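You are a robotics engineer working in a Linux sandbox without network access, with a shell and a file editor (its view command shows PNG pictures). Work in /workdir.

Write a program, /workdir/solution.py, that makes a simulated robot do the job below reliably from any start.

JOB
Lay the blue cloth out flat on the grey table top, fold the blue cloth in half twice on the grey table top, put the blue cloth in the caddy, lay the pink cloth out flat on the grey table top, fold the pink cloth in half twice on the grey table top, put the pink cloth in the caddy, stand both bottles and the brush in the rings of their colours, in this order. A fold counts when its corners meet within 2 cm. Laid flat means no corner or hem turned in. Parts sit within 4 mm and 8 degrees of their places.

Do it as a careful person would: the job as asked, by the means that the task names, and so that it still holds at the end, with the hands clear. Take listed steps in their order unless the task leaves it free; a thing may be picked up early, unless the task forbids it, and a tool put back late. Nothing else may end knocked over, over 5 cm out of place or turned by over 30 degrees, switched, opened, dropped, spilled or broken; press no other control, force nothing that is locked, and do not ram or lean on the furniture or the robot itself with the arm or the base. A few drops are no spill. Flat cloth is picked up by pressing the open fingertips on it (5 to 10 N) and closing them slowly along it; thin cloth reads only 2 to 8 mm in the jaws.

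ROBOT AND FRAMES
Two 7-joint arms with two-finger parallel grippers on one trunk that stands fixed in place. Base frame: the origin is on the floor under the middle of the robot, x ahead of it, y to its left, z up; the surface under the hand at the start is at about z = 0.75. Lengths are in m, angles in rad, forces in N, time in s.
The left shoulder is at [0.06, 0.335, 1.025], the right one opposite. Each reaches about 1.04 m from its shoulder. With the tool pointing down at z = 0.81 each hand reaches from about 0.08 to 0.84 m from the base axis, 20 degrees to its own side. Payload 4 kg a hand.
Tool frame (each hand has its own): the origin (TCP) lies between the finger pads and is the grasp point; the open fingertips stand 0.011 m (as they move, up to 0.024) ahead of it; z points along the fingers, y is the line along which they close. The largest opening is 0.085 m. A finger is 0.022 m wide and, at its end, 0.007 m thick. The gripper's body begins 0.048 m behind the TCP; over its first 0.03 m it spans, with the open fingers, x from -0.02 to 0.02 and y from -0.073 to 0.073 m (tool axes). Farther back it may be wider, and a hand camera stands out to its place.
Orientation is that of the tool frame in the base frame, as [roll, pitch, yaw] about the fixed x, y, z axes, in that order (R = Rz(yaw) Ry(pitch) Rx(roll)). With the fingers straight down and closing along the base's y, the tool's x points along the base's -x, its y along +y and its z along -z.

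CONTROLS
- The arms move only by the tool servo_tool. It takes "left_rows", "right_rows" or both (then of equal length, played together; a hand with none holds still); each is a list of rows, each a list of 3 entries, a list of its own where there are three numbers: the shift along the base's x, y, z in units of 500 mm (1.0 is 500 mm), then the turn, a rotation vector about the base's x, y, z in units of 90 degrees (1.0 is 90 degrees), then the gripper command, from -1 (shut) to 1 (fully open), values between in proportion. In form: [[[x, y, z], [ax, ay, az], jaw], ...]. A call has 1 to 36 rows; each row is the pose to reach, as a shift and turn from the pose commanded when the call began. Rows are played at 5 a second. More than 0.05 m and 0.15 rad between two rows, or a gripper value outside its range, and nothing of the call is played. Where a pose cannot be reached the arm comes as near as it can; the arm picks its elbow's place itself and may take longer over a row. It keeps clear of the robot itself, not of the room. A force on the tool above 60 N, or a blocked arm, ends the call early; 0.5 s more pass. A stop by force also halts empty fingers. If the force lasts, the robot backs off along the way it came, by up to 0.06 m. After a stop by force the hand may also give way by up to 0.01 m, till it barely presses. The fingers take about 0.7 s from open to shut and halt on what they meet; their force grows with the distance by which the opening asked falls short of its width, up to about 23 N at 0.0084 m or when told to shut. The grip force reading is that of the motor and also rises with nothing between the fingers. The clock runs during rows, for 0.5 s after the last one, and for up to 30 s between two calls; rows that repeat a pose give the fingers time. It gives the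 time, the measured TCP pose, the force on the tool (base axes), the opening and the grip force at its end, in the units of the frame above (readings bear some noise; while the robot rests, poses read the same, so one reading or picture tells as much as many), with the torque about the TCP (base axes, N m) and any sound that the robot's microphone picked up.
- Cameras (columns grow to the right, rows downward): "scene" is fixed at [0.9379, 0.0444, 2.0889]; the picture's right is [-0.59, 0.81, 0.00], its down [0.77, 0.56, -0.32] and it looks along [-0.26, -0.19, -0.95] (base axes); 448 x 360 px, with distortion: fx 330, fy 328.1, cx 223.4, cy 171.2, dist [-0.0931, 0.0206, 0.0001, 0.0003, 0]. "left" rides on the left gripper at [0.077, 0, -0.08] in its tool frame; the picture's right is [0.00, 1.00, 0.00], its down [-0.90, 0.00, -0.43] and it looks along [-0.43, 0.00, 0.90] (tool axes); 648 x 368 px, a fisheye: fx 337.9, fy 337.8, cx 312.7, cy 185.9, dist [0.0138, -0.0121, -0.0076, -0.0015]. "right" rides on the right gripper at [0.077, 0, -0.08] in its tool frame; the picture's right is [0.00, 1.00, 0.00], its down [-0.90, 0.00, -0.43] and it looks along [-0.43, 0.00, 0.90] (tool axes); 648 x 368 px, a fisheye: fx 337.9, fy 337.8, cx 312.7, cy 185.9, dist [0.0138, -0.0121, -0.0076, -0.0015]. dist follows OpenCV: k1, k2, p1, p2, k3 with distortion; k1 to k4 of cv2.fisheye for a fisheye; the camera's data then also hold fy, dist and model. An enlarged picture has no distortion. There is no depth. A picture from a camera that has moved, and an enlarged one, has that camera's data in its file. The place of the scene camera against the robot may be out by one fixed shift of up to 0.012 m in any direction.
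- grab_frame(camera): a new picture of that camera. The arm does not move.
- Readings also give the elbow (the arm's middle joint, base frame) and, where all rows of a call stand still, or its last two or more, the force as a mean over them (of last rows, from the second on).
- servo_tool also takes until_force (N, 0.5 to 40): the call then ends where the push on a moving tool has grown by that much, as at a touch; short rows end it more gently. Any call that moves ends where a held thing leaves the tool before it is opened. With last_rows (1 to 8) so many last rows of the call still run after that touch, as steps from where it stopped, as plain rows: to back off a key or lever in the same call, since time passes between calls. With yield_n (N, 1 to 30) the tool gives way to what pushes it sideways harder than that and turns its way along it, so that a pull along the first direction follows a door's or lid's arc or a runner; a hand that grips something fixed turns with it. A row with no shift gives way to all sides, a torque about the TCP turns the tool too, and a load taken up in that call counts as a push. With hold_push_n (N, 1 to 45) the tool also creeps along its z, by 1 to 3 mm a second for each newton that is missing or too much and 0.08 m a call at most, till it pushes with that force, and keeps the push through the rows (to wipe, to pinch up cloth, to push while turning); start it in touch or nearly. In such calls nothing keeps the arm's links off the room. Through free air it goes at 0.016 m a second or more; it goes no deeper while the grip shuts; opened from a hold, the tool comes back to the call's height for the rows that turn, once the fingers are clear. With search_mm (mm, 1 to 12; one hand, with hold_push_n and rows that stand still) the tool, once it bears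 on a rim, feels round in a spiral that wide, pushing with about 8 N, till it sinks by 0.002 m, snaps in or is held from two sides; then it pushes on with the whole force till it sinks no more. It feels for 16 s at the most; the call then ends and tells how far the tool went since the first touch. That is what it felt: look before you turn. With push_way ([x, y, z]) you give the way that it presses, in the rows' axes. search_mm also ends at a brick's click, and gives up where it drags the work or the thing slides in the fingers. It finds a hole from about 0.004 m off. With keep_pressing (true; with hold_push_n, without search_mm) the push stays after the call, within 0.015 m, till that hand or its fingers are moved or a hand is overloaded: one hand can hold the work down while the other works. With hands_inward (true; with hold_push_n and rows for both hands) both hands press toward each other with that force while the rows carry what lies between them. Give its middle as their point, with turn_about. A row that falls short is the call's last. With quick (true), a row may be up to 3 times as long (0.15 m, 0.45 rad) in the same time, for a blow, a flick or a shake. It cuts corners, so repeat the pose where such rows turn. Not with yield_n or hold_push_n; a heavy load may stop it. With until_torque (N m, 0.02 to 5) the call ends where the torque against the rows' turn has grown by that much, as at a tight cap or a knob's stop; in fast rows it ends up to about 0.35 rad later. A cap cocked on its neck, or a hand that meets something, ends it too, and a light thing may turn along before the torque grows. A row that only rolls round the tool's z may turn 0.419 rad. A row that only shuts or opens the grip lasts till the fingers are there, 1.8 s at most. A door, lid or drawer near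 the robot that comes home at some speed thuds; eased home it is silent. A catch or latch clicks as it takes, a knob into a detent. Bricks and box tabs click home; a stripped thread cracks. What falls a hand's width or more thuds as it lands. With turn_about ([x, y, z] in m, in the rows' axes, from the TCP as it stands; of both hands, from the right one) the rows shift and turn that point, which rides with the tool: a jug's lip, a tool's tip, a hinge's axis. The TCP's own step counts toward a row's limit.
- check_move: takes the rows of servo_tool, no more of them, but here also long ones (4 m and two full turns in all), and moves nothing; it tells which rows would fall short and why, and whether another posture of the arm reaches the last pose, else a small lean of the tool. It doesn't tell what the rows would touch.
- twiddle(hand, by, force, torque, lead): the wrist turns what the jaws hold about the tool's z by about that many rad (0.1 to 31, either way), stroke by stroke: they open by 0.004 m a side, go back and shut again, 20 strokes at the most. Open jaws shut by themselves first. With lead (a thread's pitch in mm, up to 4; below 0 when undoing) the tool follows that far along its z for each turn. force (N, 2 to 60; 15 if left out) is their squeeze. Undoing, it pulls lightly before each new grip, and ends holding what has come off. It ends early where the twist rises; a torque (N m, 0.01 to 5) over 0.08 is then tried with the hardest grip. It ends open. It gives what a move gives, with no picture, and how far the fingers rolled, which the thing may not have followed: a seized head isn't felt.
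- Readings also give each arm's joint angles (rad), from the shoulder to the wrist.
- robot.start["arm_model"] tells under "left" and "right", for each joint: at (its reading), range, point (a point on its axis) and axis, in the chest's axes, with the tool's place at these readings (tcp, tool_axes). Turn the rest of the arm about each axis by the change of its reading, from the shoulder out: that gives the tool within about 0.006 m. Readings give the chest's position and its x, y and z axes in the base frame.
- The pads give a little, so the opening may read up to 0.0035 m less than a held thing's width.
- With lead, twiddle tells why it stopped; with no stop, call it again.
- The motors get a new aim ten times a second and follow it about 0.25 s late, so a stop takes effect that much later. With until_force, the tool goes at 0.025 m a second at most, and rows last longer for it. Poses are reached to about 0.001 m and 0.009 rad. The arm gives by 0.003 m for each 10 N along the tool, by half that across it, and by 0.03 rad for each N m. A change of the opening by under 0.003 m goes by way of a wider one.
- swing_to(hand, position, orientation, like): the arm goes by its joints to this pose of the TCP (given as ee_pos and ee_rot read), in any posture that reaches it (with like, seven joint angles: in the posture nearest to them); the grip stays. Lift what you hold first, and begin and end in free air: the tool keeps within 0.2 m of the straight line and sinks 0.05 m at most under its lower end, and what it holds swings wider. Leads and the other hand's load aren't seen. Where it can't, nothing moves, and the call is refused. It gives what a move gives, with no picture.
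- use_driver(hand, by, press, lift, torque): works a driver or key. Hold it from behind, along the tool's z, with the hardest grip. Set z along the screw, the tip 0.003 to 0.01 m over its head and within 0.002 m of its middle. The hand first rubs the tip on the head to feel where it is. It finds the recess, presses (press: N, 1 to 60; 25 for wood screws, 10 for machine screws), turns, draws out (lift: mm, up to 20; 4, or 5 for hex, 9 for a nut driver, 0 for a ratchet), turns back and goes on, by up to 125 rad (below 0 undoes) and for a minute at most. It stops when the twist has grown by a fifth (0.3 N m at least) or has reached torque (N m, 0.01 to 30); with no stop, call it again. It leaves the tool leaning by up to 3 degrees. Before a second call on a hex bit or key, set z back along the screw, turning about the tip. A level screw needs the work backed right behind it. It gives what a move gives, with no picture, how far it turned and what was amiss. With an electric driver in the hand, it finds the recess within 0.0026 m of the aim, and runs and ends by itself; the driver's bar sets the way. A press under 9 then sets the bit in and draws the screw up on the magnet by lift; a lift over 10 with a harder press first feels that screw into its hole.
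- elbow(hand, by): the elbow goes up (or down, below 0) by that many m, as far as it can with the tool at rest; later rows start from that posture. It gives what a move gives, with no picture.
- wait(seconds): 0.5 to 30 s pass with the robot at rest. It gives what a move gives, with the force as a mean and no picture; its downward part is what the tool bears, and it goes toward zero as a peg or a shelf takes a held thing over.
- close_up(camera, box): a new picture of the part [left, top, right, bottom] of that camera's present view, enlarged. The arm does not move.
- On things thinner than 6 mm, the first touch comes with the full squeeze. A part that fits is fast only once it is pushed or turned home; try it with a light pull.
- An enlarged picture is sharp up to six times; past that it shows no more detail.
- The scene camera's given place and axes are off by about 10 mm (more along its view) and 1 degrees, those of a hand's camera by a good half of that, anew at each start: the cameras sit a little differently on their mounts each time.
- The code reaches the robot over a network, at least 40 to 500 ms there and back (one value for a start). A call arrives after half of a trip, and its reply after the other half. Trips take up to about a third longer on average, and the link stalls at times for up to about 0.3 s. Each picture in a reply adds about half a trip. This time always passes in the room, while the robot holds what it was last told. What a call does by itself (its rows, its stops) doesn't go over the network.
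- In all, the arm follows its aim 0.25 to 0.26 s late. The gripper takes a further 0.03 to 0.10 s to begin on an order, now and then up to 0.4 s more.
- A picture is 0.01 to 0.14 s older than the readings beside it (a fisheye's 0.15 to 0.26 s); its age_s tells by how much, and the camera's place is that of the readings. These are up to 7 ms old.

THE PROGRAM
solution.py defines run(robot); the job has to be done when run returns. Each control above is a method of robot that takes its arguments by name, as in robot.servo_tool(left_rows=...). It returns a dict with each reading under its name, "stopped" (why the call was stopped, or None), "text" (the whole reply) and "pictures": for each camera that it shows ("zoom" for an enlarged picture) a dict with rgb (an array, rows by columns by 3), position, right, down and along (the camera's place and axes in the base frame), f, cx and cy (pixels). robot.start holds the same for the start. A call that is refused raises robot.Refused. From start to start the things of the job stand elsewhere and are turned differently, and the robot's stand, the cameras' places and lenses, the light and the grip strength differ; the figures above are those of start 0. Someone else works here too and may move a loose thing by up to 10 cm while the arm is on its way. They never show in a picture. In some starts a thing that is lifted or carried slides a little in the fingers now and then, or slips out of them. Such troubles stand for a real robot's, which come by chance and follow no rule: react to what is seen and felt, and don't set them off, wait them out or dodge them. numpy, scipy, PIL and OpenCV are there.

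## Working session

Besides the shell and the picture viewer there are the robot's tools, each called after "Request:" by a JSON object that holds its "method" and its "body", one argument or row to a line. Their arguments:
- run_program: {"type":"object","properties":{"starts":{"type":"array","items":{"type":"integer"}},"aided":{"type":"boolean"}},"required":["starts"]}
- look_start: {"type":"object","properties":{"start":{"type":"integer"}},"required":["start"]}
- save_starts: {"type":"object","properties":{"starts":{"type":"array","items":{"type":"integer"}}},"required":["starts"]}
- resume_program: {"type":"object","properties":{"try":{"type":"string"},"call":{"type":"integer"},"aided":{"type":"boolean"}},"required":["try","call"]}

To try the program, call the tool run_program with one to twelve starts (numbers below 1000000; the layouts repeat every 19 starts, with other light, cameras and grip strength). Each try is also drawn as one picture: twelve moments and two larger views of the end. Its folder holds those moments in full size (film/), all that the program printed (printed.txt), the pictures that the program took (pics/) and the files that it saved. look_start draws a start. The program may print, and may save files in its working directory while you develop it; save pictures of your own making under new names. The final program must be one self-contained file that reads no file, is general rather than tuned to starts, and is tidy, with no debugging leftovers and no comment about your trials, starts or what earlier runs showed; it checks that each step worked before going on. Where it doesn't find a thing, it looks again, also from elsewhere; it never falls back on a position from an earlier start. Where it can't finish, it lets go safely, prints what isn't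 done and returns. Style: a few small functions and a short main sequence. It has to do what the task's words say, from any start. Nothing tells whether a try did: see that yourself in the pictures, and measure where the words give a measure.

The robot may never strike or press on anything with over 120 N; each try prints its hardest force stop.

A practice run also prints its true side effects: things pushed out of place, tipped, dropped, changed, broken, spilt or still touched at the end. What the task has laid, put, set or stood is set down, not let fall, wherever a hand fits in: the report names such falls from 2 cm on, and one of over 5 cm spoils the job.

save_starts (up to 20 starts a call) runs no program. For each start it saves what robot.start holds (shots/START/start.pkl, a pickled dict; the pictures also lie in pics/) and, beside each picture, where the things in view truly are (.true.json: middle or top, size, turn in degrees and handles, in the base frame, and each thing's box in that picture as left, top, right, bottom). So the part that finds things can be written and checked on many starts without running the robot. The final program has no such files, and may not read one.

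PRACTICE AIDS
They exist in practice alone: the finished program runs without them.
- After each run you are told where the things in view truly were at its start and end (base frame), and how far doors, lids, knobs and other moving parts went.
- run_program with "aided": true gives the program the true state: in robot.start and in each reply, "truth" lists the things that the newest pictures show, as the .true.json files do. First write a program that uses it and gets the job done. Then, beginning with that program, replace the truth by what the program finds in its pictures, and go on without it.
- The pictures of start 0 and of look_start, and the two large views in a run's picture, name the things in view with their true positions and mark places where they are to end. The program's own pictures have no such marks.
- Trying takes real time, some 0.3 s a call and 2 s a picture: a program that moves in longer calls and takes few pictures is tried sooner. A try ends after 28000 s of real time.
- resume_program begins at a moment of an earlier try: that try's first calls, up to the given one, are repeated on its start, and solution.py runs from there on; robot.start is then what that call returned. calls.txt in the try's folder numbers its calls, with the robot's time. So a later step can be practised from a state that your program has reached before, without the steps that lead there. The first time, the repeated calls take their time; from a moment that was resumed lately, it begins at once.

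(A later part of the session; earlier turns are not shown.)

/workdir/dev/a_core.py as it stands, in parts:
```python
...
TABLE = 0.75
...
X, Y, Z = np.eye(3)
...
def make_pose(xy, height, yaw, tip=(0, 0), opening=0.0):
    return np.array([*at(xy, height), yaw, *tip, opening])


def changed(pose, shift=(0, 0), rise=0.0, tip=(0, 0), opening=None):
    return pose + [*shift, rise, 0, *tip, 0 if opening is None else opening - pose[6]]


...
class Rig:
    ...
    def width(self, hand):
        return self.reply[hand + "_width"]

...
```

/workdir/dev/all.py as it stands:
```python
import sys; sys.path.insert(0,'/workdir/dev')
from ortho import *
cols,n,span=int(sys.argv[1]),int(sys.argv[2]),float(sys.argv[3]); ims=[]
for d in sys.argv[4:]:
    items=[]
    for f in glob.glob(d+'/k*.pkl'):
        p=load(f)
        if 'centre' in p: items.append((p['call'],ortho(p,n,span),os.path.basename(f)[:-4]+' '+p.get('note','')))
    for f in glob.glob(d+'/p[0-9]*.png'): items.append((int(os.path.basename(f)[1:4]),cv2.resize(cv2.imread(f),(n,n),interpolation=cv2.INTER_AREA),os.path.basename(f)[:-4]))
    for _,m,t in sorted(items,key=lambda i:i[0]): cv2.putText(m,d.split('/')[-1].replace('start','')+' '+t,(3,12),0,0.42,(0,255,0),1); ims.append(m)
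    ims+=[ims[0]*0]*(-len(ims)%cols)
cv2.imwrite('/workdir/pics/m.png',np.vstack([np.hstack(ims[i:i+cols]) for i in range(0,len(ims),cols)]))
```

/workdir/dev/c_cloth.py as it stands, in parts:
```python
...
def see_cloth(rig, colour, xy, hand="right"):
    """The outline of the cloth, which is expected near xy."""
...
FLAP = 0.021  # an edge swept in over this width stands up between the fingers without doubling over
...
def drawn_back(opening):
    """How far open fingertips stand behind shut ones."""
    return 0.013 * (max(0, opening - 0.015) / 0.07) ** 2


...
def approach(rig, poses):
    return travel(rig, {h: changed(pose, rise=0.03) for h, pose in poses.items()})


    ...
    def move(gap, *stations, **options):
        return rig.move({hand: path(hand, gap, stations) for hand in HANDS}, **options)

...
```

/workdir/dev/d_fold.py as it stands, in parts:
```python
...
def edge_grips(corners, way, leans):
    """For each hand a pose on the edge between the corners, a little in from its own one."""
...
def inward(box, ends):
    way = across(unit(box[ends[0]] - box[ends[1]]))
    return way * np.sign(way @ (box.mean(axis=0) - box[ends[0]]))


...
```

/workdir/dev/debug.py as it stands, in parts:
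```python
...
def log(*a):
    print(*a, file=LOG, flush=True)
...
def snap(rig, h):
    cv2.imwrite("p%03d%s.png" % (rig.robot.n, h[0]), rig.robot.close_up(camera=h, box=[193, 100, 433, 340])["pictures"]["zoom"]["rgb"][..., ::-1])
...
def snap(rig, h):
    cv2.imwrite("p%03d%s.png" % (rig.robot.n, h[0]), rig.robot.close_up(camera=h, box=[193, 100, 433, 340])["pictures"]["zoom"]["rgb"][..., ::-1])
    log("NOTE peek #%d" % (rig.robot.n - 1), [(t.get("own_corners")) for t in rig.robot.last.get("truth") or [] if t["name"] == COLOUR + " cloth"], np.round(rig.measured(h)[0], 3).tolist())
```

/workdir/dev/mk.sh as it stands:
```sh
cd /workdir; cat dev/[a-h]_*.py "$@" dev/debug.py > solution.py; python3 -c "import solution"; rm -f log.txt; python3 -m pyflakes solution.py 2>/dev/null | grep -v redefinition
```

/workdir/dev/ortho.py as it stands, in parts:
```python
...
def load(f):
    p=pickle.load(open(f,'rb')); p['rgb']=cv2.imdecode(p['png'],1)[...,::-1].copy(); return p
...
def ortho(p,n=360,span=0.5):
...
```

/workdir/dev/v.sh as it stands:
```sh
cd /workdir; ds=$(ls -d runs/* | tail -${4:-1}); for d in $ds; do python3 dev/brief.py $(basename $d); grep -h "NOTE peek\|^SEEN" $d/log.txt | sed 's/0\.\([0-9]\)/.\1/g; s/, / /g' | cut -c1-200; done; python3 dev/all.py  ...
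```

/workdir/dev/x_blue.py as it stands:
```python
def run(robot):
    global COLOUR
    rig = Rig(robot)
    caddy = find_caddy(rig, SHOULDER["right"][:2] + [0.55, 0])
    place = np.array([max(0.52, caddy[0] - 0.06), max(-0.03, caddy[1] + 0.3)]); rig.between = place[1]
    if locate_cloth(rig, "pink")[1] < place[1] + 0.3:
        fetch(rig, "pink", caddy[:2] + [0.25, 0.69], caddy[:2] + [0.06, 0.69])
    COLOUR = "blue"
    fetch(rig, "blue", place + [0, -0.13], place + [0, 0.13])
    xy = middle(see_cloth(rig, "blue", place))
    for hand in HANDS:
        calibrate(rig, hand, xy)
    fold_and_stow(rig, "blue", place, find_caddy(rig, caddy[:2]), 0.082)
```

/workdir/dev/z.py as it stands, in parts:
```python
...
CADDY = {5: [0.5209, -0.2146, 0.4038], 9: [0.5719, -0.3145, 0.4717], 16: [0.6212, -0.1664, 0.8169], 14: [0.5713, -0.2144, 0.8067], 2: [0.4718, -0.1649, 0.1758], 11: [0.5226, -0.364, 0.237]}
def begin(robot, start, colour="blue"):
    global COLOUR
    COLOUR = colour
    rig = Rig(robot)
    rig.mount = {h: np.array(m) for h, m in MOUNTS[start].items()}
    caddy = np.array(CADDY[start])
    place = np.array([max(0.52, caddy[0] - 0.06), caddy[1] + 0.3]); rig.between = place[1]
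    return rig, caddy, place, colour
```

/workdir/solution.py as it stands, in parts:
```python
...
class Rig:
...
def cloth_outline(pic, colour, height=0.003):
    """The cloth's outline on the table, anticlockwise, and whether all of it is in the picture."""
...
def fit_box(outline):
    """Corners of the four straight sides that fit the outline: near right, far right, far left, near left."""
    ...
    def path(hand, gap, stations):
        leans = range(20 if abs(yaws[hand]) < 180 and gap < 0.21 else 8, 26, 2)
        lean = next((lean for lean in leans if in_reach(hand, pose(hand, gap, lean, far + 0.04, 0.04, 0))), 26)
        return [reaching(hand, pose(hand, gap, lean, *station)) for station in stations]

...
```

View /workdir/pics/m.png

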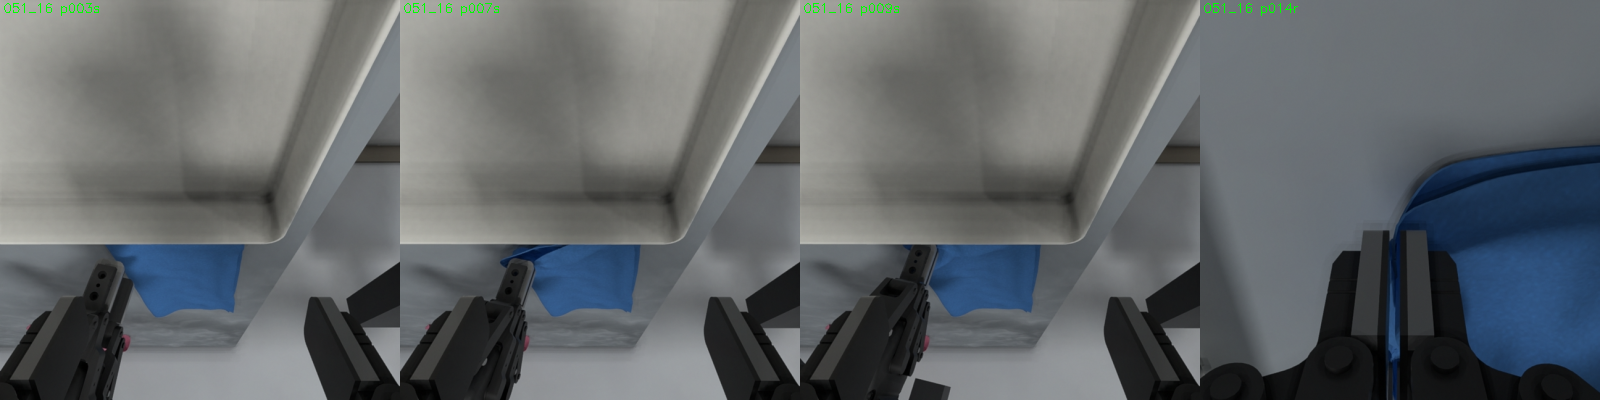

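```bash
cd /workdir; for s in 0 2 5 6 9 11 14 16; do echo $s $(grep MOUNT runs/050_start$s/log.txt | tail -1 | cut -c7-) $(grep "^caddy_in" runs/050_start$s/log.txt | tail -1 | sed 's/.*->//'); done; python3 - <<'E'
import sys; sys.path.insert(0,'/workdir/dev'); sys.path.insert(0,'/workdir')
from ortho import *
import solution as S
for d,k in (('6',22),('5',24),('2',22),('11',29),('6',20),('5',22),('2',20)):
    p=load(f'/workdir/runs/050_start{d}/k{k:03d}.pkl')
    o,_=S.cloth_outline(p,'blue'); print(d,k,p['call'],np.round(S.fit_box(o),4).tolist())
E
cat dev/ortho.py
```

```text
0 {left: [0.0016, -0.0016, -0.0003, -0.0046, 0.0065, -0.0044], right: [-0.0, 0.0, 0.005, -0.0048, 0.0033, -0.003]} [0.5746, -0.3627, -0.7373]
2 {left: [0.0012, -0.002, 0.0065, 0.0106, -0.0031, -0.0021], right: [0.0035, 0.0004, 0.0065, -0.0023, -0.005, 0.0021]} [0.4721, -0.1645, 0.0409]
5 {left: [-0.0019, -0.0044, -0.0003, -0.0018, -0.0054, 0.0284], right: [0.0018, 0.0075, -0.004, -0.0026, 0.0101, -0.0079]} [0.5212, -0.2142, 0.1486]
6 {left: [-0.0036, -0.0006, -0.0176, 0.0013, 0.0087, -0.0119], right: [-0.0007, 0.0078, 0.017, 0.0035, 0.0019, -0.0025]} [0.6229, -0.2641, 0.2098]
9 {left: [0.0043, -0.0003, -0.0051, 0.0028, 0.0013, 0.0012], right: [0.001, -0.0002, 0.0007, -0.0119, -0.0059, 0.0163]} [0.5749, -0.3124, -0.995]
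11 {left: [-0.0023, -0.0004, -0.0071, 0.0061, -0.0005, -0.0029], right: [-0.0032, -0.0041, 0.0057, -0.0102, 0.0051, 0.0025]} [0.5222, -0.3641, 0.3016]
14 {left: [0.0007, -0.0014, 0.0026, 0.0004, -0.0022, 0.0332], right: [-0.0035, -0.0015, -0.0008, -0.007, -0.0, 0.009]} [0.5728, -0.2136, -0.1799]
16 {left: [0.0008, 0.0005, -0.0009, -0.0062, 0.0023, -0.0047], right: [0.0011, -0.0064, -0.0059, 0.0062, -0.0005, -0.0078]} [0.6222, -0.1656, 0.542]
6 22 109 [[0.4406, -0.0915], [0.5677, -0.0926], [0.5639, 0.1782], [0.4328, 0.1724]]
5 24 114 [[0.3917, -0.0154], [0.5209, -0.0234], [0.522, 0.2456], [0.3948, 0.2404]]
2 22 109 [[0.399, -0.0015], [0.5275, -0.0006], [0.5238, 0.2654], [0.3974, 0.2627]]
11 29 152 [[0.3938, -0.1749], [0.5246, -0.1795], [0.5254, 0.0871], [0.3974, 0.0892]]
6 20 90 [[0.4414, -0.0893], [0.7041, -0.0759], [0.6899, 0.1826], [0.4292, 0.1728]]
5 22 96 [[0.3841, -0.0189], [0.6366, -0.0334], [0.6488, 0.2296], [0.4024, 0.2384]]
2 20 91 [[0.4018, -0.003], [0.6538, 0.0053], [0.6464, 0.2646], [0.3952, 0.26]]
import sys,glob,pickle,cv2,numpy as np,os
def load(f):
    p=pickle.load(open(f,'rb')); p['rgb']=cv2.imdecode(p['png'],1)[...,::-1].copy(); return p
def proj(p,P):
    d=P-p['position']; z=d@p['along']
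    return np.stack([p['cx']+p['f']*(d@p['right'])/z,p['cy']+p['f']*(d@p['down'])/z],-1)
def ortho(p,n=360,span=0.5):
    h,w=p['rgb'].shape[:2]
    d=p['along']+p['right']*(w/2-p['cx'])/p['f']+p['down']*(h*0.45-p['cy'])/p['f']
    c=p['position']+d*(0.752-p['position'][2])/d[2]
    if 'centre' in p: c=p['centre']
    g=(np.arange(n)-n/2)*span/n
    P=np.stack(np.broadcast_arrays(c[0]-g[:,None],c[1]-g[None,:],0.752),-1)
    m=cv2.remap(cv2.GaussianBlur(p['rgb'][...,::-1],(0,0),0.6),proj(p,P).astype(np.float32),None,cv2.INTER_LINEAR)
    px=lambda q:(int(round((c[1]-q[1])*n/span+n/2)),int(round((c[0]-q[0])*n/span+n/2)))
    for t in p.get('truth') or []:
        for i,q in enumerate(t.get('own_corners',[])):
            cv2.circle(m,px(q),3,(0,255,255),1); cv2.putText(m,str(i),px(q),0,0.4,(0,255,255),1)
    for q in p.get('marks',[]):
        cv2.drawMarker(m,px(q),(0,255,0),cv2.MARKER_CROSS,9)
    return m
if __name__=='__main__':
    cols,n=int(sys.argv[1]),int(sys.argv[2]); ims=[]
    for f in sys.argv[3:]:
        m=ortho(load(f),n); cv2.putText(m,f.split('start')[-1][:-4],(3,12),0,0.45,(0,255,0),1); ims.append(m)
    ims+=[ims[0]*0]*(-len(ims)%cols)
    cv2.imwrite('/workdir/pics/m.png',np.vstack([np.hstack(ims[i:i+cols]) for i in range(0,len(ims),cols)]))
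```

```bash
cd /workdir; python3 - <<'E'
import re
s=open('/workdir/dev/z.py').read()
s=s.replace("def begin(","MOUNTS[6]={'left': [-0.0036, -0.0006, -0.0176, 0.0013, 0.0087, -0.0119], 'right': [-0.0007, 0.0078, 0.017, 0.0035, 0.0019, -0.0025]}; CADDY[6]=[0.6229, -0.2641, 0.2]\ndef begin(")
s=s.replace("caddy[1] + 0.3]","max(-0.03, caddy[1] + 0.3)]")
s+='''
def look(rig, h="right"):
    snap(rig, h); log("NOTE peek   w", rig.width(h), "F", rig.reply[h + "_wrist_force"], "T", rig.reply[h + "_torque"])
'''
open('/workdir/dev/z.py','w').write(s)
E
cat > dev/y.py <<'E'
def scoop(rig, grips, way, depth, stages):
    """stages: lists of (opening, tilt)"""
    def pose(h, opening, tilt):
        t = np.radians(tilt)
        return changed(grips[h], (depth - opening / 2) * way, opening / 2 * abs(np.sin(t)) + 0.007 * abs(np.sin(t)) - drawn_back(opening), tilt * way, opening)
    approach(rig, {h: pose(h, *stages[0][0]) for h in grips})
    rig.move({h: [changed(pose(h, *stages[0][0]), rise=0.002)] for h in grips}, speed=0.05)
    last = stages[0][0]
    for stage in stages:
        rig.move({h: [changed(pose(h, *s), rise=rig.pose[h][2] - pose(h, *last)[2]) for s in stage] for h in grips}, hold_push_n=PUSH)
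        last = stage[-1]
        look(rig)
    rig.move({h: [changed(rig.pose[h], rise=0.025)] for h in grips}, speed=0.1)
    look(rig)
PUSH = 9
E
cat > dev/x.py <<'E'
def run(robot):
    rig, caddy, place, colour = begin(robot, 6)
    box = np.array([[0.4406, -0.0935], [0.5677, -0.0926], [0.5639, 0.1782], [0.4328, 0.1724]])
    way, corners = inward(box, (0, 1)), box[[1, 0]]
    grips = edge_grips(corners, way, (12, 12))
    scoop(rig, {"right": grips["right"]}, way, FLAP, [[(0.033, 8)] * 5 + [(0.028, 8), (0.024, 8), (0.02, 8), (0.016, 8)], [(0.012, 2), (0.008, 0)], [(0.004, 0), (0, 0), (0, 0)]])
E
sh dev/mk.sh dev/z.py dev/y.py dev/x.py
```

```text
(no output)
```

Request:
{"method": "resume_program", "body": {
  "try": "050_start6",
  "call": 109,
  "aided": true
}}

```text
start 6: the program ran to its end; ended at 220 s after 10 calls; force stops 0; side effects: none; picture: runs/052_start6/film.png
truly, at the start (base frame, m): blue cloth middle [0.502, 0.325, 0.768], its own corners [[0.487, 0.328, 0.75], [0.522, 0.232, 0.751], [0.475, 0.324, 0.786], [0.547, 0.396, 0.751]], 26% lying open; grey table top top [0.8, 0.0, 0.75], turned 90.0 degrees; caddy top [0.622, -0.265, 0.754], turned -90.0 degrees; pink cloth middle [0.726, 0.273, 0.767], its own corners [[0.648, 0.304, 0.751], [0.676, 0.23, 0.751], [0.846, 0.251, 0.751], [0.802, 0.329, 0.754]], 27% lying open; spray bottle middle [0.45, -0.465, 0.81], turned -89.0 degrees; polish bottle middle [0.63, -0.496, 0.795], turned 54.0 degrees; dusting brush middle [0.521, -0.492, 0.798], turned -50.0 degrees; panel caddy middle [0.622, -0.288, 0.77], turned -90.0 degrees
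truly, at the end (base frame, m): blue cloth middle [0.5, 0.042, 0.753], its own corners [[0.437, 0.17, 0.752], [0.436, 0.172, 0.751], [0.442, -0.086, 0.751], [0.453, -0.077, 0.761]], 49% lying open; grey table top top [0.8, 0.0, 0.75], turned 90.0 degrees; caddy top [0.622, -0.265, 0.754], turned -90.0 degrees; pink cloth middle [0.731, 0.456, 0.766], its own corners [[0.675, 0.405, 0.754], [0.749, 0.386, 0.751], [0.807, 0.444, 0.751], [0.774, 0.505, 0.751]], 22% lying open; spray bottle middle [0.45, -0.465, 0.81], turned -89.0 degrees; polish bottle middle [0.63, -0.496, 0.795], turned 54.0 degrees; dusting brush middle [0.521, -0.492, 0.798], turned -50.0 degrees; panel caddy middle [0.622, -0.288, 0.77], turned -90.0 degrees
```

```bash
cd /workdir; sh dev/v.sh 4 400
```

```text
052_start6
NOTE peek #3 [[[.437 .17 .752] [.436 .172 .751] [.442 -.09 .75] [.447 -.088 .762]]] [.462 -.081 .754]
NOTE peek   w .0172 F [-.9 -3.2 7.1] T [-.22 .09 .04]
NOTE peek #5 [[[.437 .17 .752] [.436 .172 .751] [.443 -.08 .75] [.447 -.069 .756]]] [.462 -.075 .754]
NOTE peek   w .0049 F [-.5 -2.7 7.9] T [.27 .06 .02]
NOTE peek #7 [[[.437 .17 .752] [.436 .172 .751] [.443 -.081 .75] [.449 -.066 .751]]] [.462 -.072 .754]
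NOTE peek   w .0 F [-.2 -2.4 8.7] T [-.04 .1 .0]
NOTE peek #9 [[[.437 .17 .752] [.436 .172 .751] [.442 -.086 .751] [.453 -.077 .761]]] [.461 -.071 .768]
NOTE peek   w .0 F [-.3 -.1 .1] T [.0 .03 .01]
```

View /workdir/pics/m.png

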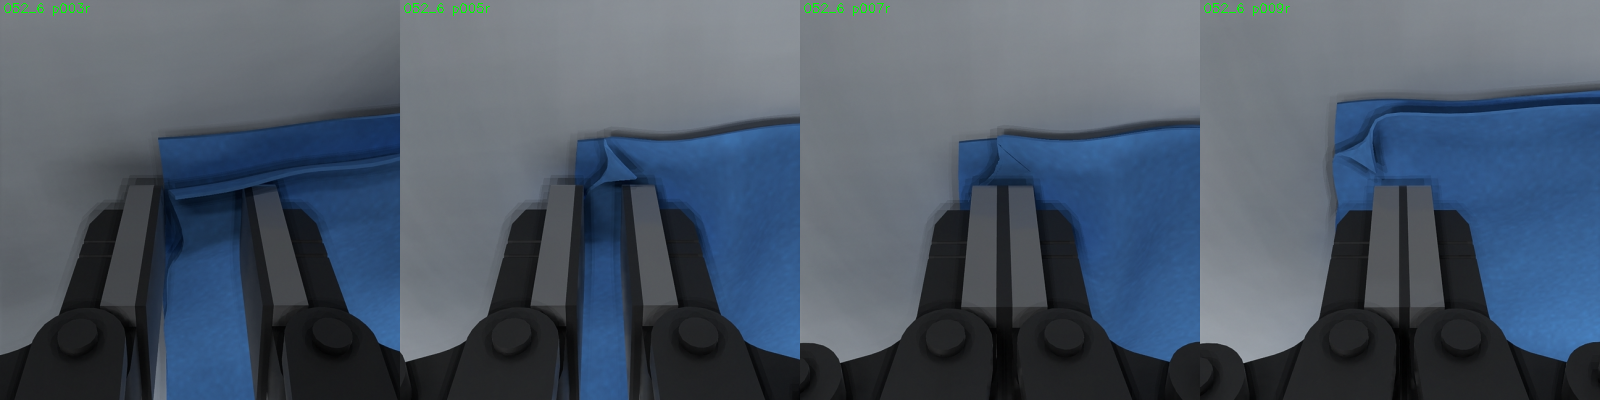

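```bash
cd /workdir; grep -n "lean" dev/old/d_fold_043.py | head -20; cat > dev/x.py <<'E'
def run(robot):
    rig, caddy, place, colour = begin(robot, 6)
    box = np.array([[0.4406, -0.0935], [0.5677, -0.0926], [0.5639, 0.1782], [0.4328, 0.1724]])
    way, corners = inward(box, (0, 1)), box[[1, 0]]
    grips = edge_grips(corners, way, (0, 0))
    T = 0
    scoop(rig, {"right": grips["right"]}, way, FLAP, [[(0.033, T)] * 5 + [(0.028, T), (0.024, T), (0.02, T), (0.016, T)], [(0.012, T), (0.008, T)], [(0.004, T), (0, T), (0, T)]])
E
sh dev/mk.sh dev/z.py dev/y.py dev/x.py
```

```text
17:def edge_grips(corners, way, leans):
20:    for hand, corner, lean in zip(HANDS, corners, leans):
22:        grips[hand] = leaning(corner - INSET * back, nearest(bearing(-back), 180 * SIDE[hand]), back, lean)
48:def lay_poses(corners, goals, way, leans, depths, height):
51:    grips = edge_grips(goals.mean(axis=0) + shrink * (goals - goals.mean(axis=0)), way, leans)
72:    leans = [next((lean for lean in range(4, 28, 4)
73:                   if in_reach(h, changed(edge_grips(corners, way, (lean, lean))[h], -0.01 * way, 0.03))), 28) for h in HANDS]
74:    depths = take_edge(rig, edge_grips(corners, way, leans), way, (FLAP, 0.024, 0.03), lambda hand: True)
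76:    if depths and lay_over(rig, lay_poses(corners, box[[3, 0]], way, leans, depths, 0.006)):
116:    """Whether the outline is a clean box half a cloth deep and that wide."""
```

Request:
{"method": "resume_program", "body": {
  "try": "050_start6",
  "call": 109,
  "aided": true
}}

```text
start 6: the program ran to its end; ended at 220 s after 10 calls; force stops 0; side effects: blue cloth is still touched; picture: runs/053_start6/film.png
truly, at the start (base frame, m): blue cloth middle [0.502, 0.325, 0.768], its own corners [[0.487, 0.328, 0.75], [0.522, 0.232, 0.751], [0.475, 0.324, 0.786], [0.547, 0.396, 0.751]], 26% lying open; grey table top top [0.8, 0.0, 0.75], turned 90.0 degrees; caddy top [0.622, -0.265, 0.754], turned -90.0 degrees; pink cloth middle [0.726, 0.273, 0.767], its own corners [[0.648, 0.304, 0.751], [0.676, 0.23, 0.751], [0.846, 0.251, 0.751], [0.802, 0.329, 0.754]], 27% lying open; spray bottle middle [0.45, -0.465, 0.81], turned -89.0 degrees; polish bottle middle [0.63, -0.496, 0.795], turned 54.0 degrees; dusting brush middle [0.521, -0.492, 0.798], turned -50.0 degrees; panel caddy middle [0.622, -0.288, 0.77], turned -90.0 degrees
truly, at the end (base frame, m): blue cloth middle [0.498, 0.039, 0.755], its own corners [[0.435, 0.168, 0.752], [0.434, 0.169, 0.751], [0.444, -0.093, 0.751], [0.459, -0.072, 0.776]], 48% lying open; grey table top top [0.8, 0.0, 0.75], turned 90.0 degrees; caddy top [0.622, -0.265, 0.754], turned -90.0 degrees; pink cloth middle [0.731, 0.456, 0.766], its own corners [[0.675, 0.405, 0.754], [0.749, 0.386, 0.751], [0.807, 0.444, 0.751], [0.774, 0.505, 0.751]], 22% lying open; spray bottle middle [0.45, -0.465, 0.81], turned -89.0 degrees; polish bottle middle [0.63, -0.496, 0.795], turned 54.0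 degrees; dusting brush middle [0.521, -0.492, 0.798], turned -50.0 degrees; panel caddy middle [0.622, -0.288, 0.77], turned -90.0 degrees
```

```bash
cd /workdir; sh dev/v.sh 4 400
```

```text
053_start6
NOTE peek #3 [[[.437 .17 .752] [.436 .172 .751] [.442 -.093 .75] [.452 -.079 .761]]] [.461 -.08 .752]
NOTE peek   w .0162 F [-2.0 .0 1.2] T [.11 .08 -.03]
NOTE peek #5 [[[.436 .169 .752] [.434 .17 .751] [.446 -.09 .75] [.459 -.073 .757]]] [.462 -.076 .752]
NOTE peek   w .0073 F [.8 -1.9 1.5] T [.02 .08 -.02]
NOTE peek #7 [[[.435 .168 .752] [.434 .169 .751] [.447 -.091 .751] [.46 -.072 .756]]] [.462 -.072 .752]
NOTE peek   w .0019 F [.3 -2.5 1.7] T [.01 .11 .01]
NOTE peek #9 [[[.435 .168 .752] [.434 .169 .751] [.444 -.093 .751] [.459 -.072 .776]]] [.46 -.072 .772]
NOTE peek   w .0019 F [-1.3 .6 -.3] T [-.01 .0 .01]
```

View /workdir/pics/m.png

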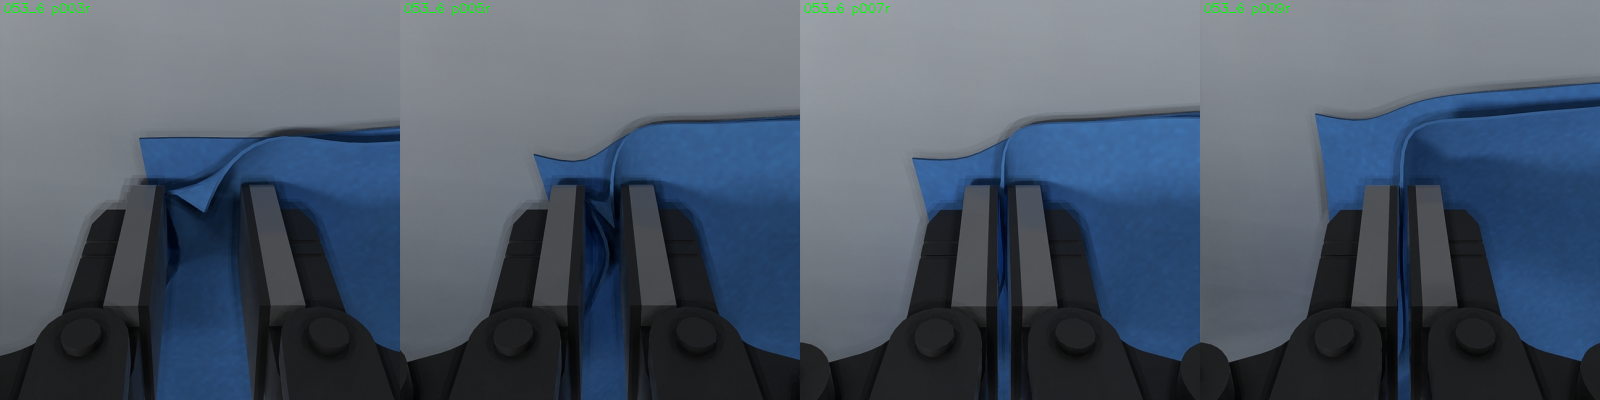

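```bash
cd /workdir; cat > dev/x.py <<'E'
def run(robot):
    rig, caddy, place, colour = begin(robot, 6)
    box = np.array([[0.4406, -0.0935], [0.5677, -0.0926], [0.5639, 0.1782], [0.4328, 0.1724]])
    way, corners = inward(box, (0, 1)), box[[1, 0]]
    grips = edge_grips(corners, way, (0, 0))
    along = grips["left"][:2] - grips["right"][:2]
    D, G = 0.023, 0.009
    def pose(share, opening, rise):
        return changed(grips["right"], share * along + (D - opening / 2) * way, rise - drawn_back(opening), opening=opening)
    approach(rig, {"right": pose(1, 0.035, 0)})
    rig.move({"right": [pose(1, 0.035, 0.002)]}, speed=0.05)
    rig.move({"right": [pose(1, o, 0.002) for o in (0.035, 0.035, *np.linspace(0.035, G, 7))]}, hold_push_n=9)
    look(rig)
    for share in (0.66, 0.33, 0):
        rig.move({"right": [changed(rig.pose["right"], rise=TABLE + 0.005 - rig.pose["right"][2]), pose(share, G, 0.005)]}, speed=0.03)
        look(rig)
    rig.move({"right": [pose(0, 0, 0.005)] * 2 + [pose(0, 0, 0.025)]}, speed=0.05)
    look(rig)
E
sh dev/mk.sh dev/z.py dev/y.py dev/x.py
```

```text
(no output)
```

Request:
{"method": "resume_program", "body": {
  "try": "050_start6",
  "call": 109,
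  "aided": true
}}

```text
start 6: the program ran to its end; ended at 225 s after 12 calls; force stops 0; side effects: blue cloth is still touched; picture: runs/054_start6/film.png
truly, at the start (base frame, m): blue cloth middle [0.502, 0.325, 0.768], its own corners [[0.487, 0.328, 0.75], [0.522, 0.232, 0.751], [0.475, 0.324, 0.786], [0.547, 0.396, 0.751]], 26% lying open; grey table top top [0.8, 0.0, 0.75], turned 90.0 degrees; caddy top [0.622, -0.265, 0.754], turned -90.0 degrees; pink cloth middle [0.726, 0.273, 0.767], its own corners [[0.648, 0.304, 0.751], [0.676, 0.23, 0.751], [0.846, 0.251, 0.751], [0.802, 0.329, 0.754]], 27% lying open; spray bottle middle [0.45, -0.465, 0.81], turned -89.0 degrees; polish bottle middle [0.63, -0.496, 0.795], turned 54.0 degrees; dusting brush middle [0.521, -0.492, 0.798], turned -50.0 degrees; panel caddy middle [0.622, -0.288, 0.77], turned -90.0 degrees
truly, at the end (base frame, m): blue cloth middle [0.462, 0.044, 0.753], its own corners [[0.458, 0.186, 0.752], [0.457, 0.188, 0.751], [0.384, -0.054, 0.709], [0.371, -0.059, 0.738]], 47% lying open; grey table top top [0.8, 0.0, 0.75], turned 90.0 degrees; caddy top [0.622, -0.265, 0.754], turned -90.0 degrees; pink cloth middle [0.731, 0.456, 0.766], its own corners [[0.675, 0.405, 0.754], [0.749, 0.386, 0.751], [0.807, 0.444, 0.751], [0.774, 0.505, 0.751]], 22% lying open; spray bottle middle [0.45, -0.465, 0.81], turned -89.0 degrees; polish bottle middle [0.63, -0.496, 0.795], turned 54.0 degrees; dusting brush middle [0.521, -0.492, 0.798], turned -50.0 degrees; panel caddy middle [0.622, -0.288, 0.77], turned -90.0 degrees
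```

```bash
cd /workdir; sh dev/v.sh 5 320
```

```text
054_start6
NOTE peek #3 [[[.438 .169 .752] [.436 .171 .751] [.442 -.096 .751] [.457 -.092 .766]]] [.549 -.074 .752]
NOTE peek   w .0088 F [-1.4 -2.7 9.7] T [-.04 -.03 .06]
NOTE peek #5 [[[.441 .178 .752] [.44 .179 .751] [.413 -.083 .751] [.425 -.08 .764]]] [.52 -.074 .752]
NOTE peek   w .0088 F [.6 .1 4.9] T [.02 .0 -.01]
NOTE peek #7 [[[.448 .186 .752] [.446 .188 .751] [.382 -.067 .746] [.393 -.066 .764]]] [.488 -.075 .752]
NOTE peek   w .0084 F [.0 .2 .0] T [.01 -.01 .03]
NOTE peek #9 [[[.454 .192 .752] [.453 .194 .751] [.375 -.051 .72] [.369 -.05 .74]]] [.461 -.075 .755]
NOTE peek   w .0084 F [.9 .5 .5] T [.02 .0 -.05]
NOTE peek #11 [[[.458 .186 .752] [.457 .188 .751] [.384 -.054 .709] [.371 -.059 .738]]] [.46 -.07 .775]
NOTE peek   w .0016 F [.9 -.1 .9] T [.03 .0 .0]
```

View /workdir/pics/m.png

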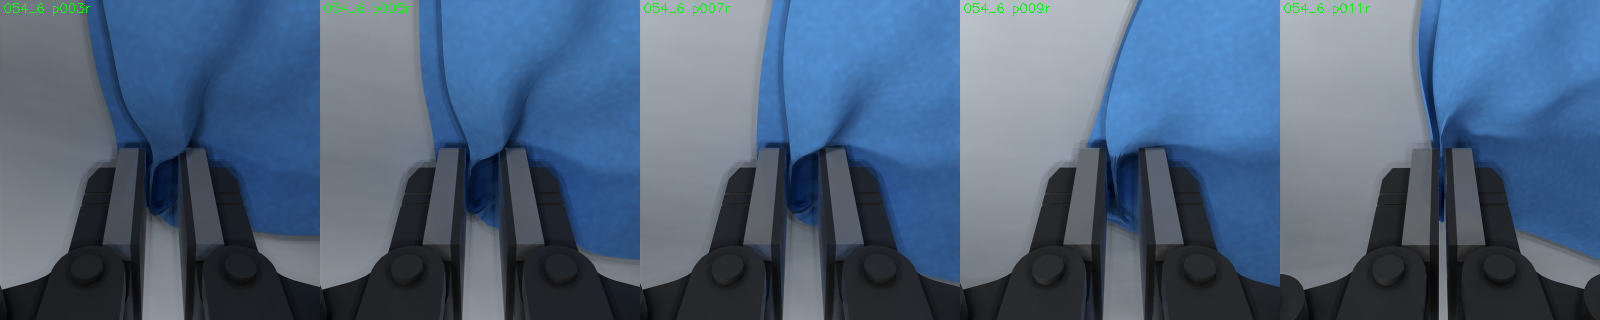

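```bash
cd /workdir; cat > dev/y.py <<'E'
def scoop(rig, grips, way, depth, stages, each=True):
    """stages: lists of (opening, tilt); the inner finger stays on the table"""
    def pose(h, opening, tilt):
        t = np.radians(tilt)
        return changed(grips[h], (depth - opening / 2 * np.cos(t)) * way, -opening / 2 * np.sin(t) - drawn_back(opening), tilt * way, opening)
    approach(rig, {h: pose(h, *stages[0][0]) for h in grips})
    rig.move({h: [changed(pose(h, *stages[0][0]), rise=0.002)] for h in grips}, speed=0.05)
    last = stages[0][0]
    for stage in stages:
        rig.move({h: [changed(pose(h, *s), rise=rig.pose[h][2] - pose(h, *last)[2]) for s in stage] for h in grips}, hold_push_n=PUSH)
        last = stage[-1]
        if each: look(rig)
    rig.move({h: [changed(rig.pose[h], rise=0.02)] for h in grips}, speed=0.1)
    look(rig)
PUSH = 8
E
cat > dev/x.py <<'E'
def run(robot):
    rig, caddy, place, colour = begin(robot, 6)
    box = np.array([[0.4406, -0.0935], [0.5677, -0.0926], [0.5639, 0.1782], [0.4328, 0.1724]])
    poses = {"left": make_pose((0.59, 0.13), 0.003, 180, (0, -5), 0.03), "right": make_pose((0.59, -0.05), 0.003, -180, (0, 5), 0.03)}
    approach(rig, poses)
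    rig.move({h: [p, changed(p, (-0.014 - d, 0)), changed(p, (-d, 0), 0.03)] for (h, p), d in zip(poses.items(), (0.05, 0.054))}, speed=0.05)
    see_cloth(rig, colour, [0.47, 0.04])
    T = 10
    scoop(rig, {"right": make_pose((0.386, -0.07), 0, -90)}, X[:2], FLAP, [[(0.033, T)] * 4 + [(0.028, T), (0.024, T), (0.02, T), (0.016, T)], [(0.012, T), (0.008, T)], [(0.004, T), (0, T), (0, T)]])
E
sh dev/mk.sh dev/z.py dev/y.py dev/x.py
```

```text
(no output)
```

Request:
{"method": "resume_program", "body": {
  "try": "050_start6",
  "call": 109,
  "aided": true
}}

```text
start 6: the program ran to its end; ended at 230 s after 15 calls; force stops 0; side effects: none; picture: runs/055_start6/film.png
truly, at the start (base frame, m): blue cloth middle [0.502, 0.325, 0.768], its own corners [[0.487, 0.328, 0.75], [0.522, 0.232, 0.751], [0.475, 0.324, 0.786], [0.547, 0.396, 0.751]], 26% lying open; grey table top top [0.8, 0.0, 0.75], turned 90.0 degrees; caddy top [0.622, -0.265, 0.754], turned -90.0 degrees; pink cloth middle [0.726, 0.273, 0.767], its own corners [[0.648, 0.304, 0.751], [0.676, 0.23, 0.751], [0.846, 0.251, 0.751], [0.802, 0.329, 0.754]], 27% lying open; spray bottle middle [0.45, -0.465, 0.81], turned -89.0 degrees; polish bottle middle [0.63, -0.496, 0.795], turned 54.0 degrees; dusting brush middle [0.521, -0.492, 0.798], turned -50.0 degrees; panel caddy middle [0.622, -0.288, 0.77], turned -90.0 degrees
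truly, at the end (base frame, m): blue cloth middle [0.461, 0.038, 0.754], its own corners [[0.392, 0.163, 0.751], [0.39, 0.164, 0.75], [0.412, -0.1, 0.751], [0.416, -0.094, 0.762]], 49% lying open; grey table top top [0.8, 0.0, 0.75], turned 90.0 degrees; caddy top [0.622, -0.265, 0.754], turned -90.0 degrees; pink cloth middle [0.731, 0.456, 0.766], its own corners [[0.675, 0.405, 0.754], [0.749, 0.386, 0.751], [0.807, 0.444, 0.751], [0.774, 0.505, 0.751]], 22% lying open; spray bottle middle [0.45, -0.465, 0.81], turned -89.0 degrees; polish bottle middle [0.63, -0.496, 0.795], turned 54.0 degrees; dusting brush middle [0.521, -0.492, 0.798], turned -50.0 degrees; panel caddy middle [0.622, -0.288, 0.77], turned -90.0 degrees
```

```bash
cd /workdir; sh dev/v.sh 5 320
```

```text
055_start6 
  blue t=220 #5:50{F1 2,16}
SEEN k000 #5 t=220 blue cover .50 [[125 270 129 263] [2 4 2 5] 4] [[.392 .163 .751] [.39 .164 .75] [.413 -.101 .751] [.42 -.095 .764]] .49 .772
NOTE peek #8 [[[.392 .163 .751] [.39 .164 .75] [.418 -.1 .751] [.421 -.091 .764]]] [.4 -.069 .749]
NOTE peek   w .016 F [-1.2 -.8 8.0] T [.06 -.11 -.01]
NOTE peek #10 [[[.392 .163 .751] [.39 .164 .75] [.417 -.1 .751] [.42 -.091 .764]]] [.404 -.069 .75]
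NOTE peek   w .0076 F [-.6 -.1 7.4] T [.08 -.09 .0]
NOTE peek #12 [[[.392 .163 .751] [.39 .164 .75] [.415 -.1 .751] [.416 -.093 .759]]] [.406 -.069 .75]
NOTE peek   w .0 F [-3.1 -1.1 8.1] T [.03 .06 .0]
NOTE peek #14 [[[.392 .163 .751] [.39 .164 .75] [.412 -.1 .751] [.416 -.094 .762]]] [.408 -.069 .768]
NOTE peek   w .0 F [-.3 -.7 .6] T [-.02 .03 .01]
```

View /workdir/pics/m.png

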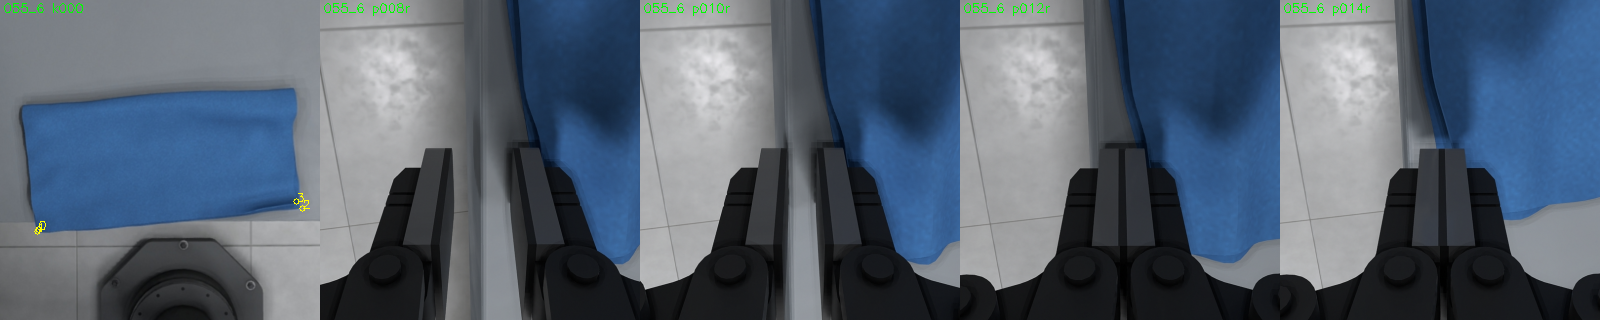

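```bash
cd /workdir; cat > dev/x.py <<'E'
def run(robot):
    rig, caddy, place, colour = begin(robot, 6)
    poses = {"left": make_pose((0.59, 0.13), 0.003, 180, (0, -5), 0.03), "right": make_pose((0.59, -0.05), 0.003, -180, (0, 5), 0.03)}
    approach(rig, poses)
    rig.move({h: [changed(p, rise=-0.002), changed(p, (-0.014 - d, 0), -0.002), changed(p, (-d, 0), 0.03)] for (h, p), d in zip(poses.items(), (0.056, 0.07))}, speed=0.05)
    for y, T, D in ((-0.07, 10, 0.021), (0.03, 10, 0.03), (0.12, 20, 0.021)):
        outline = see_cloth(rig, colour, [0.47, 0.04])
        x = outline[np.abs(outline[:, 1] - y) < 0.01, 0].min(); log("NOTE peek x", x)
        O = D + 0.012
        scoop(rig, {"right": make_pose((x, y), 0, -90)}, X[:2], D, [[(O, T)] * 4 + [(o, T) for o in np.linspace(O, D - 0.007, 5)], [(o, T) for o in (0.01, 0.005, 0, 0)]])
        rig.move({"right": [changed(rig.pose["right"], rise=-0.015), changed(rig.pose["right"], (-0.012, 0), -0.01, opening=0.03), changed(rig.pose["right"], (-0.012, 0), 0.02, opening=0.03)]}, speed=0.05)
E
sh dev/mk.sh dev/z.py dev/y.py dev/x.py
```

```text
(no output)
```

Request:
{"method": "resume_program", "body": {
  "try": "050_start6",
  "call": 109,
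  "aided": true
}}

```text
start 6: the program ran to its end; ended at 262 s after 38 calls; force stops 0; side effects: none; picture: runs/056_start6/film.png
truly, at the start (base frame, m): blue cloth middle [0.502, 0.325, 0.768], its own corners [[0.487, 0.328, 0.75], [0.522, 0.232, 0.751], [0.475, 0.324, 0.786], [0.547, 0.396, 0.751]], 26% lying open; grey table top top [0.8, 0.0, 0.75], turned 90.0 degrees; caddy top [0.622, -0.265, 0.754], turned -90.0 degrees; pink cloth middle [0.726, 0.273, 0.767], its own corners [[0.648, 0.304, 0.751], [0.676, 0.23, 0.751], [0.846, 0.251, 0.751], [0.802, 0.329, 0.754]], 27% lying open; spray bottle middle [0.45, -0.465, 0.81], turned -89.0 degrees; polish bottle middle [0.63, -0.496, 0.795], turned 54.0 degrees; dusting brush middle [0.521, -0.492, 0.798], turned -50.0 degrees; panel caddy middle [0.622, -0.288, 0.77], turned -90.0 degrees
truly, at the end (base frame, m): blue cloth middle [0.453, 0.04, 0.754], its own corners [[0.386, 0.166, 0.748], [0.388, 0.158, 0.741], [0.401, -0.094, 0.751], [0.399, -0.092, 0.758]], 47% lying open; grey table top top [0.8, 0.0, 0.75], turned 90.0 degrees; caddy top [0.622, -0.265, 0.754], turned -90.0 degrees; pink cloth middle [0.731, 0.456, 0.766], its own corners [[0.675, 0.405, 0.754], [0.749, 0.386, 0.751], [0.807, 0.444, 0.751], [0.774, 0.505, 0.751]], 22% lying open; spray bottle middle [0.45, -0.465, 0.81], turned -89.0 degrees; polish bottle middle [0.63, -0.496, 0.795], turned 54.0 degrees; dusting brush middle [0.521, -0.492, 0.798], turned -50.0 degrees
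```

```bash
cd /workdir; sh dev/v.sh 4 320
```

```text
056_start6 
  blue t=220 #5:49{F1 2,16} 1#17:50{F1 2,11} 2#29:48{F1 4,8}
SEEN k000 #5 t=220 blue cover .49 [[124 271 126 263] [4 5 2 6] 4] [[.388 .166 .745] [.387 .167 .743] [.399 -.098 .751] [.406 -.092 .764]] .48 .771
NOTE peek x .3983757544565064
NOTE peek #8 [[[.388 .166 .745] [.387 .167 .743] [.399 -.097 .751] [.409 -.091 .764]]] [.409 -.069 .75]
NOTE peek   w .018 F [-8.6 -1.4 7.9] T [-.11 -.11 -.01]
NOTE peek #10 [[[.388 .166 .745] [.387 .167 .743] [.398 -.096 .751] [.406 -.091 .764]]] [.407 -.069 .75]
NOTE peek   w .0138 F [-2.5 -.7 5.4] T [-.03 .15 -.09]
NOTE peek #12 [[[.385 .162 .744] [.385 .163 .742] [.414 -.095 .775] [.417 -.09 .789]]] [.42 -.069 .77]
NOTE peek   w .0022 F [-.1 -.1 -.1] T [-.03 -.01 .04]
SEEN k001 #17 t=235 blue cover .50 [[127 273 126 261] [2 5 1 6] 4] [[.385 .162 .744] [.385 .163 .742] [.407 -.098 .751] [.401 -.093 .759]] .49 .77
NOTE peek x .3932851735670324
NOTE peek #20 [[[.385 .162 .744] [.384 .162 .742] [.407 -.098 .751] [.401 -.093 .759]]] [.412 .03 .749]
NOTE peek   w .0239 F [-3.2 -3.1 8.2] T [-.06 -.13 .03]
NOTE peek #22 [[[.385 .161 .741] [.384 .161 .739] [.402 -.097 .751] [.396 -.092 .758]]] [.409 .03 .749]
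NOTE peek   w .0181 F [-22.0 -1.4 5.9] T [-.04 .12 -.05]
NOTE peek #24 [[[.381 .146 .741] [.381 .145 .739] [.399 -.091 .751] [.397 -.087 .759]]] [.424 .029 .77]
NOTE peek   w .0026 F [.6 .3 .2] T [-.01 -.03 .01]
SEEN k002 #29 t=250 blue cover .48 [[128 274 122 254] [1 7 4 6] 6] [[.384 .16 .74] [.383 .157 .738] [.401 -.094 .751] [.4 -.091 .758]] .48 .77
NOTE peek x .38609829999267536
NOTE peek #32 [[[.392 .167 .76] [.385 .156 .749] [.401 -.094 .751] [.399 -.092 .758]]] [.404 .121 .749]
NOTE peek   w .0137 F [-1.0 1.0 6.5] T [.0 -.11 .02]
NOTE peek #34 [[[.392 .167 .764] [.386 .153 .747] [.401 -.094 .751] [.399 -.092 .758]]] [.404 .121 .749]
NOTE peek   w .008 F [-7.7 .0 6.1] T [-.01 -.01 -.07]
NOTE peek #36 [[[.391 .163 .776] [.388 .147 .766] [.401 -.094 .751] [.399 -.092 .758]]] [.409 .12 .767]
NOTE peek   w .002 F [-.2 .2 .0] T [-.01 .0 .02]
```

View /workdir/pics/m.png

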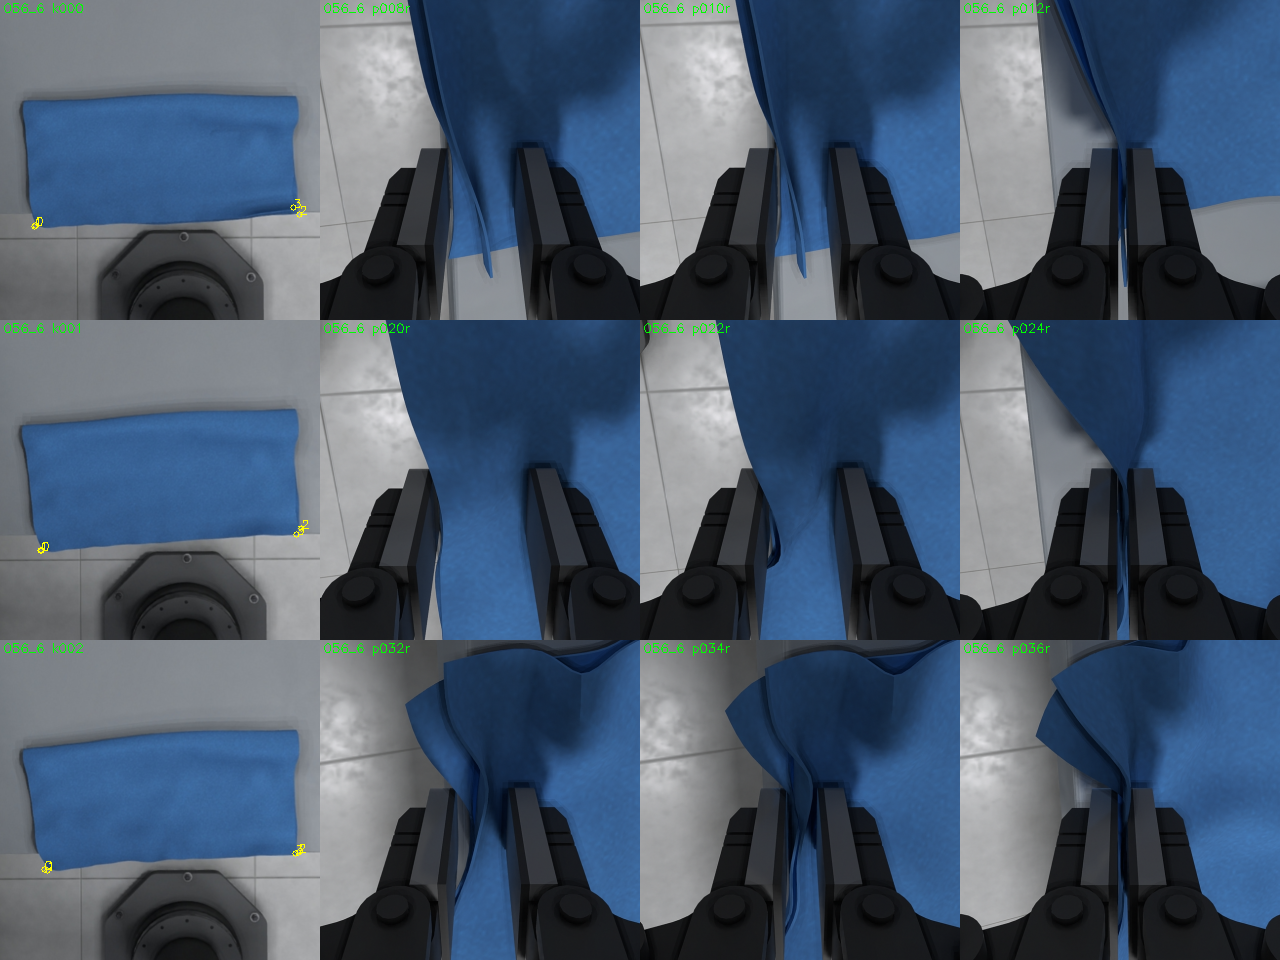

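```bash
cd /workdir; cat > dev/hem.py <<'E'
import sys; sys.path.insert(0,'/workdir/dev')
from ortho import *
ims=[]
for f in sys.argv[1:]:
    r,s,k=f.split(':'); p=load(f'/workdir/runs/{r}_start{s}/k{int(k):03d}.pkl'); m=ortho(p,780,0.31)[20:200]
    m=cv2.convertScaleAbs(m,alpha=1.7); cv2.putText(m,f,(300,14),0,0.5,(0,255,0),1); ims.append(m)
ims+=[ims[0]*0]*(len(ims)%2)
cv2.imwrite('/workdir/pics/m.png',np.vstack([np.hstack(ims[i:i+2]) for i in range(0,len(ims),2)]))
E
python3 dev/hem.py 043:11:23 043:11:24 043:11:25 043:5:21 043:5:22 043:5:23 043:9:20 043:9:22 050:2:20 050:5:22 050:6:20 050:16:21 050:9:24 050:9:26; grep -n "def wiping" -A8 dev/old/c_cloth_043.py
```

```text
181:def wiping(pose, way, wipe=0.045, opening=0.035):
182-    """A path that opens away from the cloth and strokes the pinched hem out along `way` with the inner finger."""
183-    stations = ((0, 0), (0, 0), (wipe, 0), (wipe, 0), (wipe, 0.03))
184-    return [changed(pose, (opening / 2 + shift) * way, rise, opening=opening) for shift, rise in stations]
185-
186-
187-def let_go(rig, hands, way):
188-    rig.move({hand: wiping(rig.pose[hand], way) for hand in hands}, speed=0.07)
189-
```

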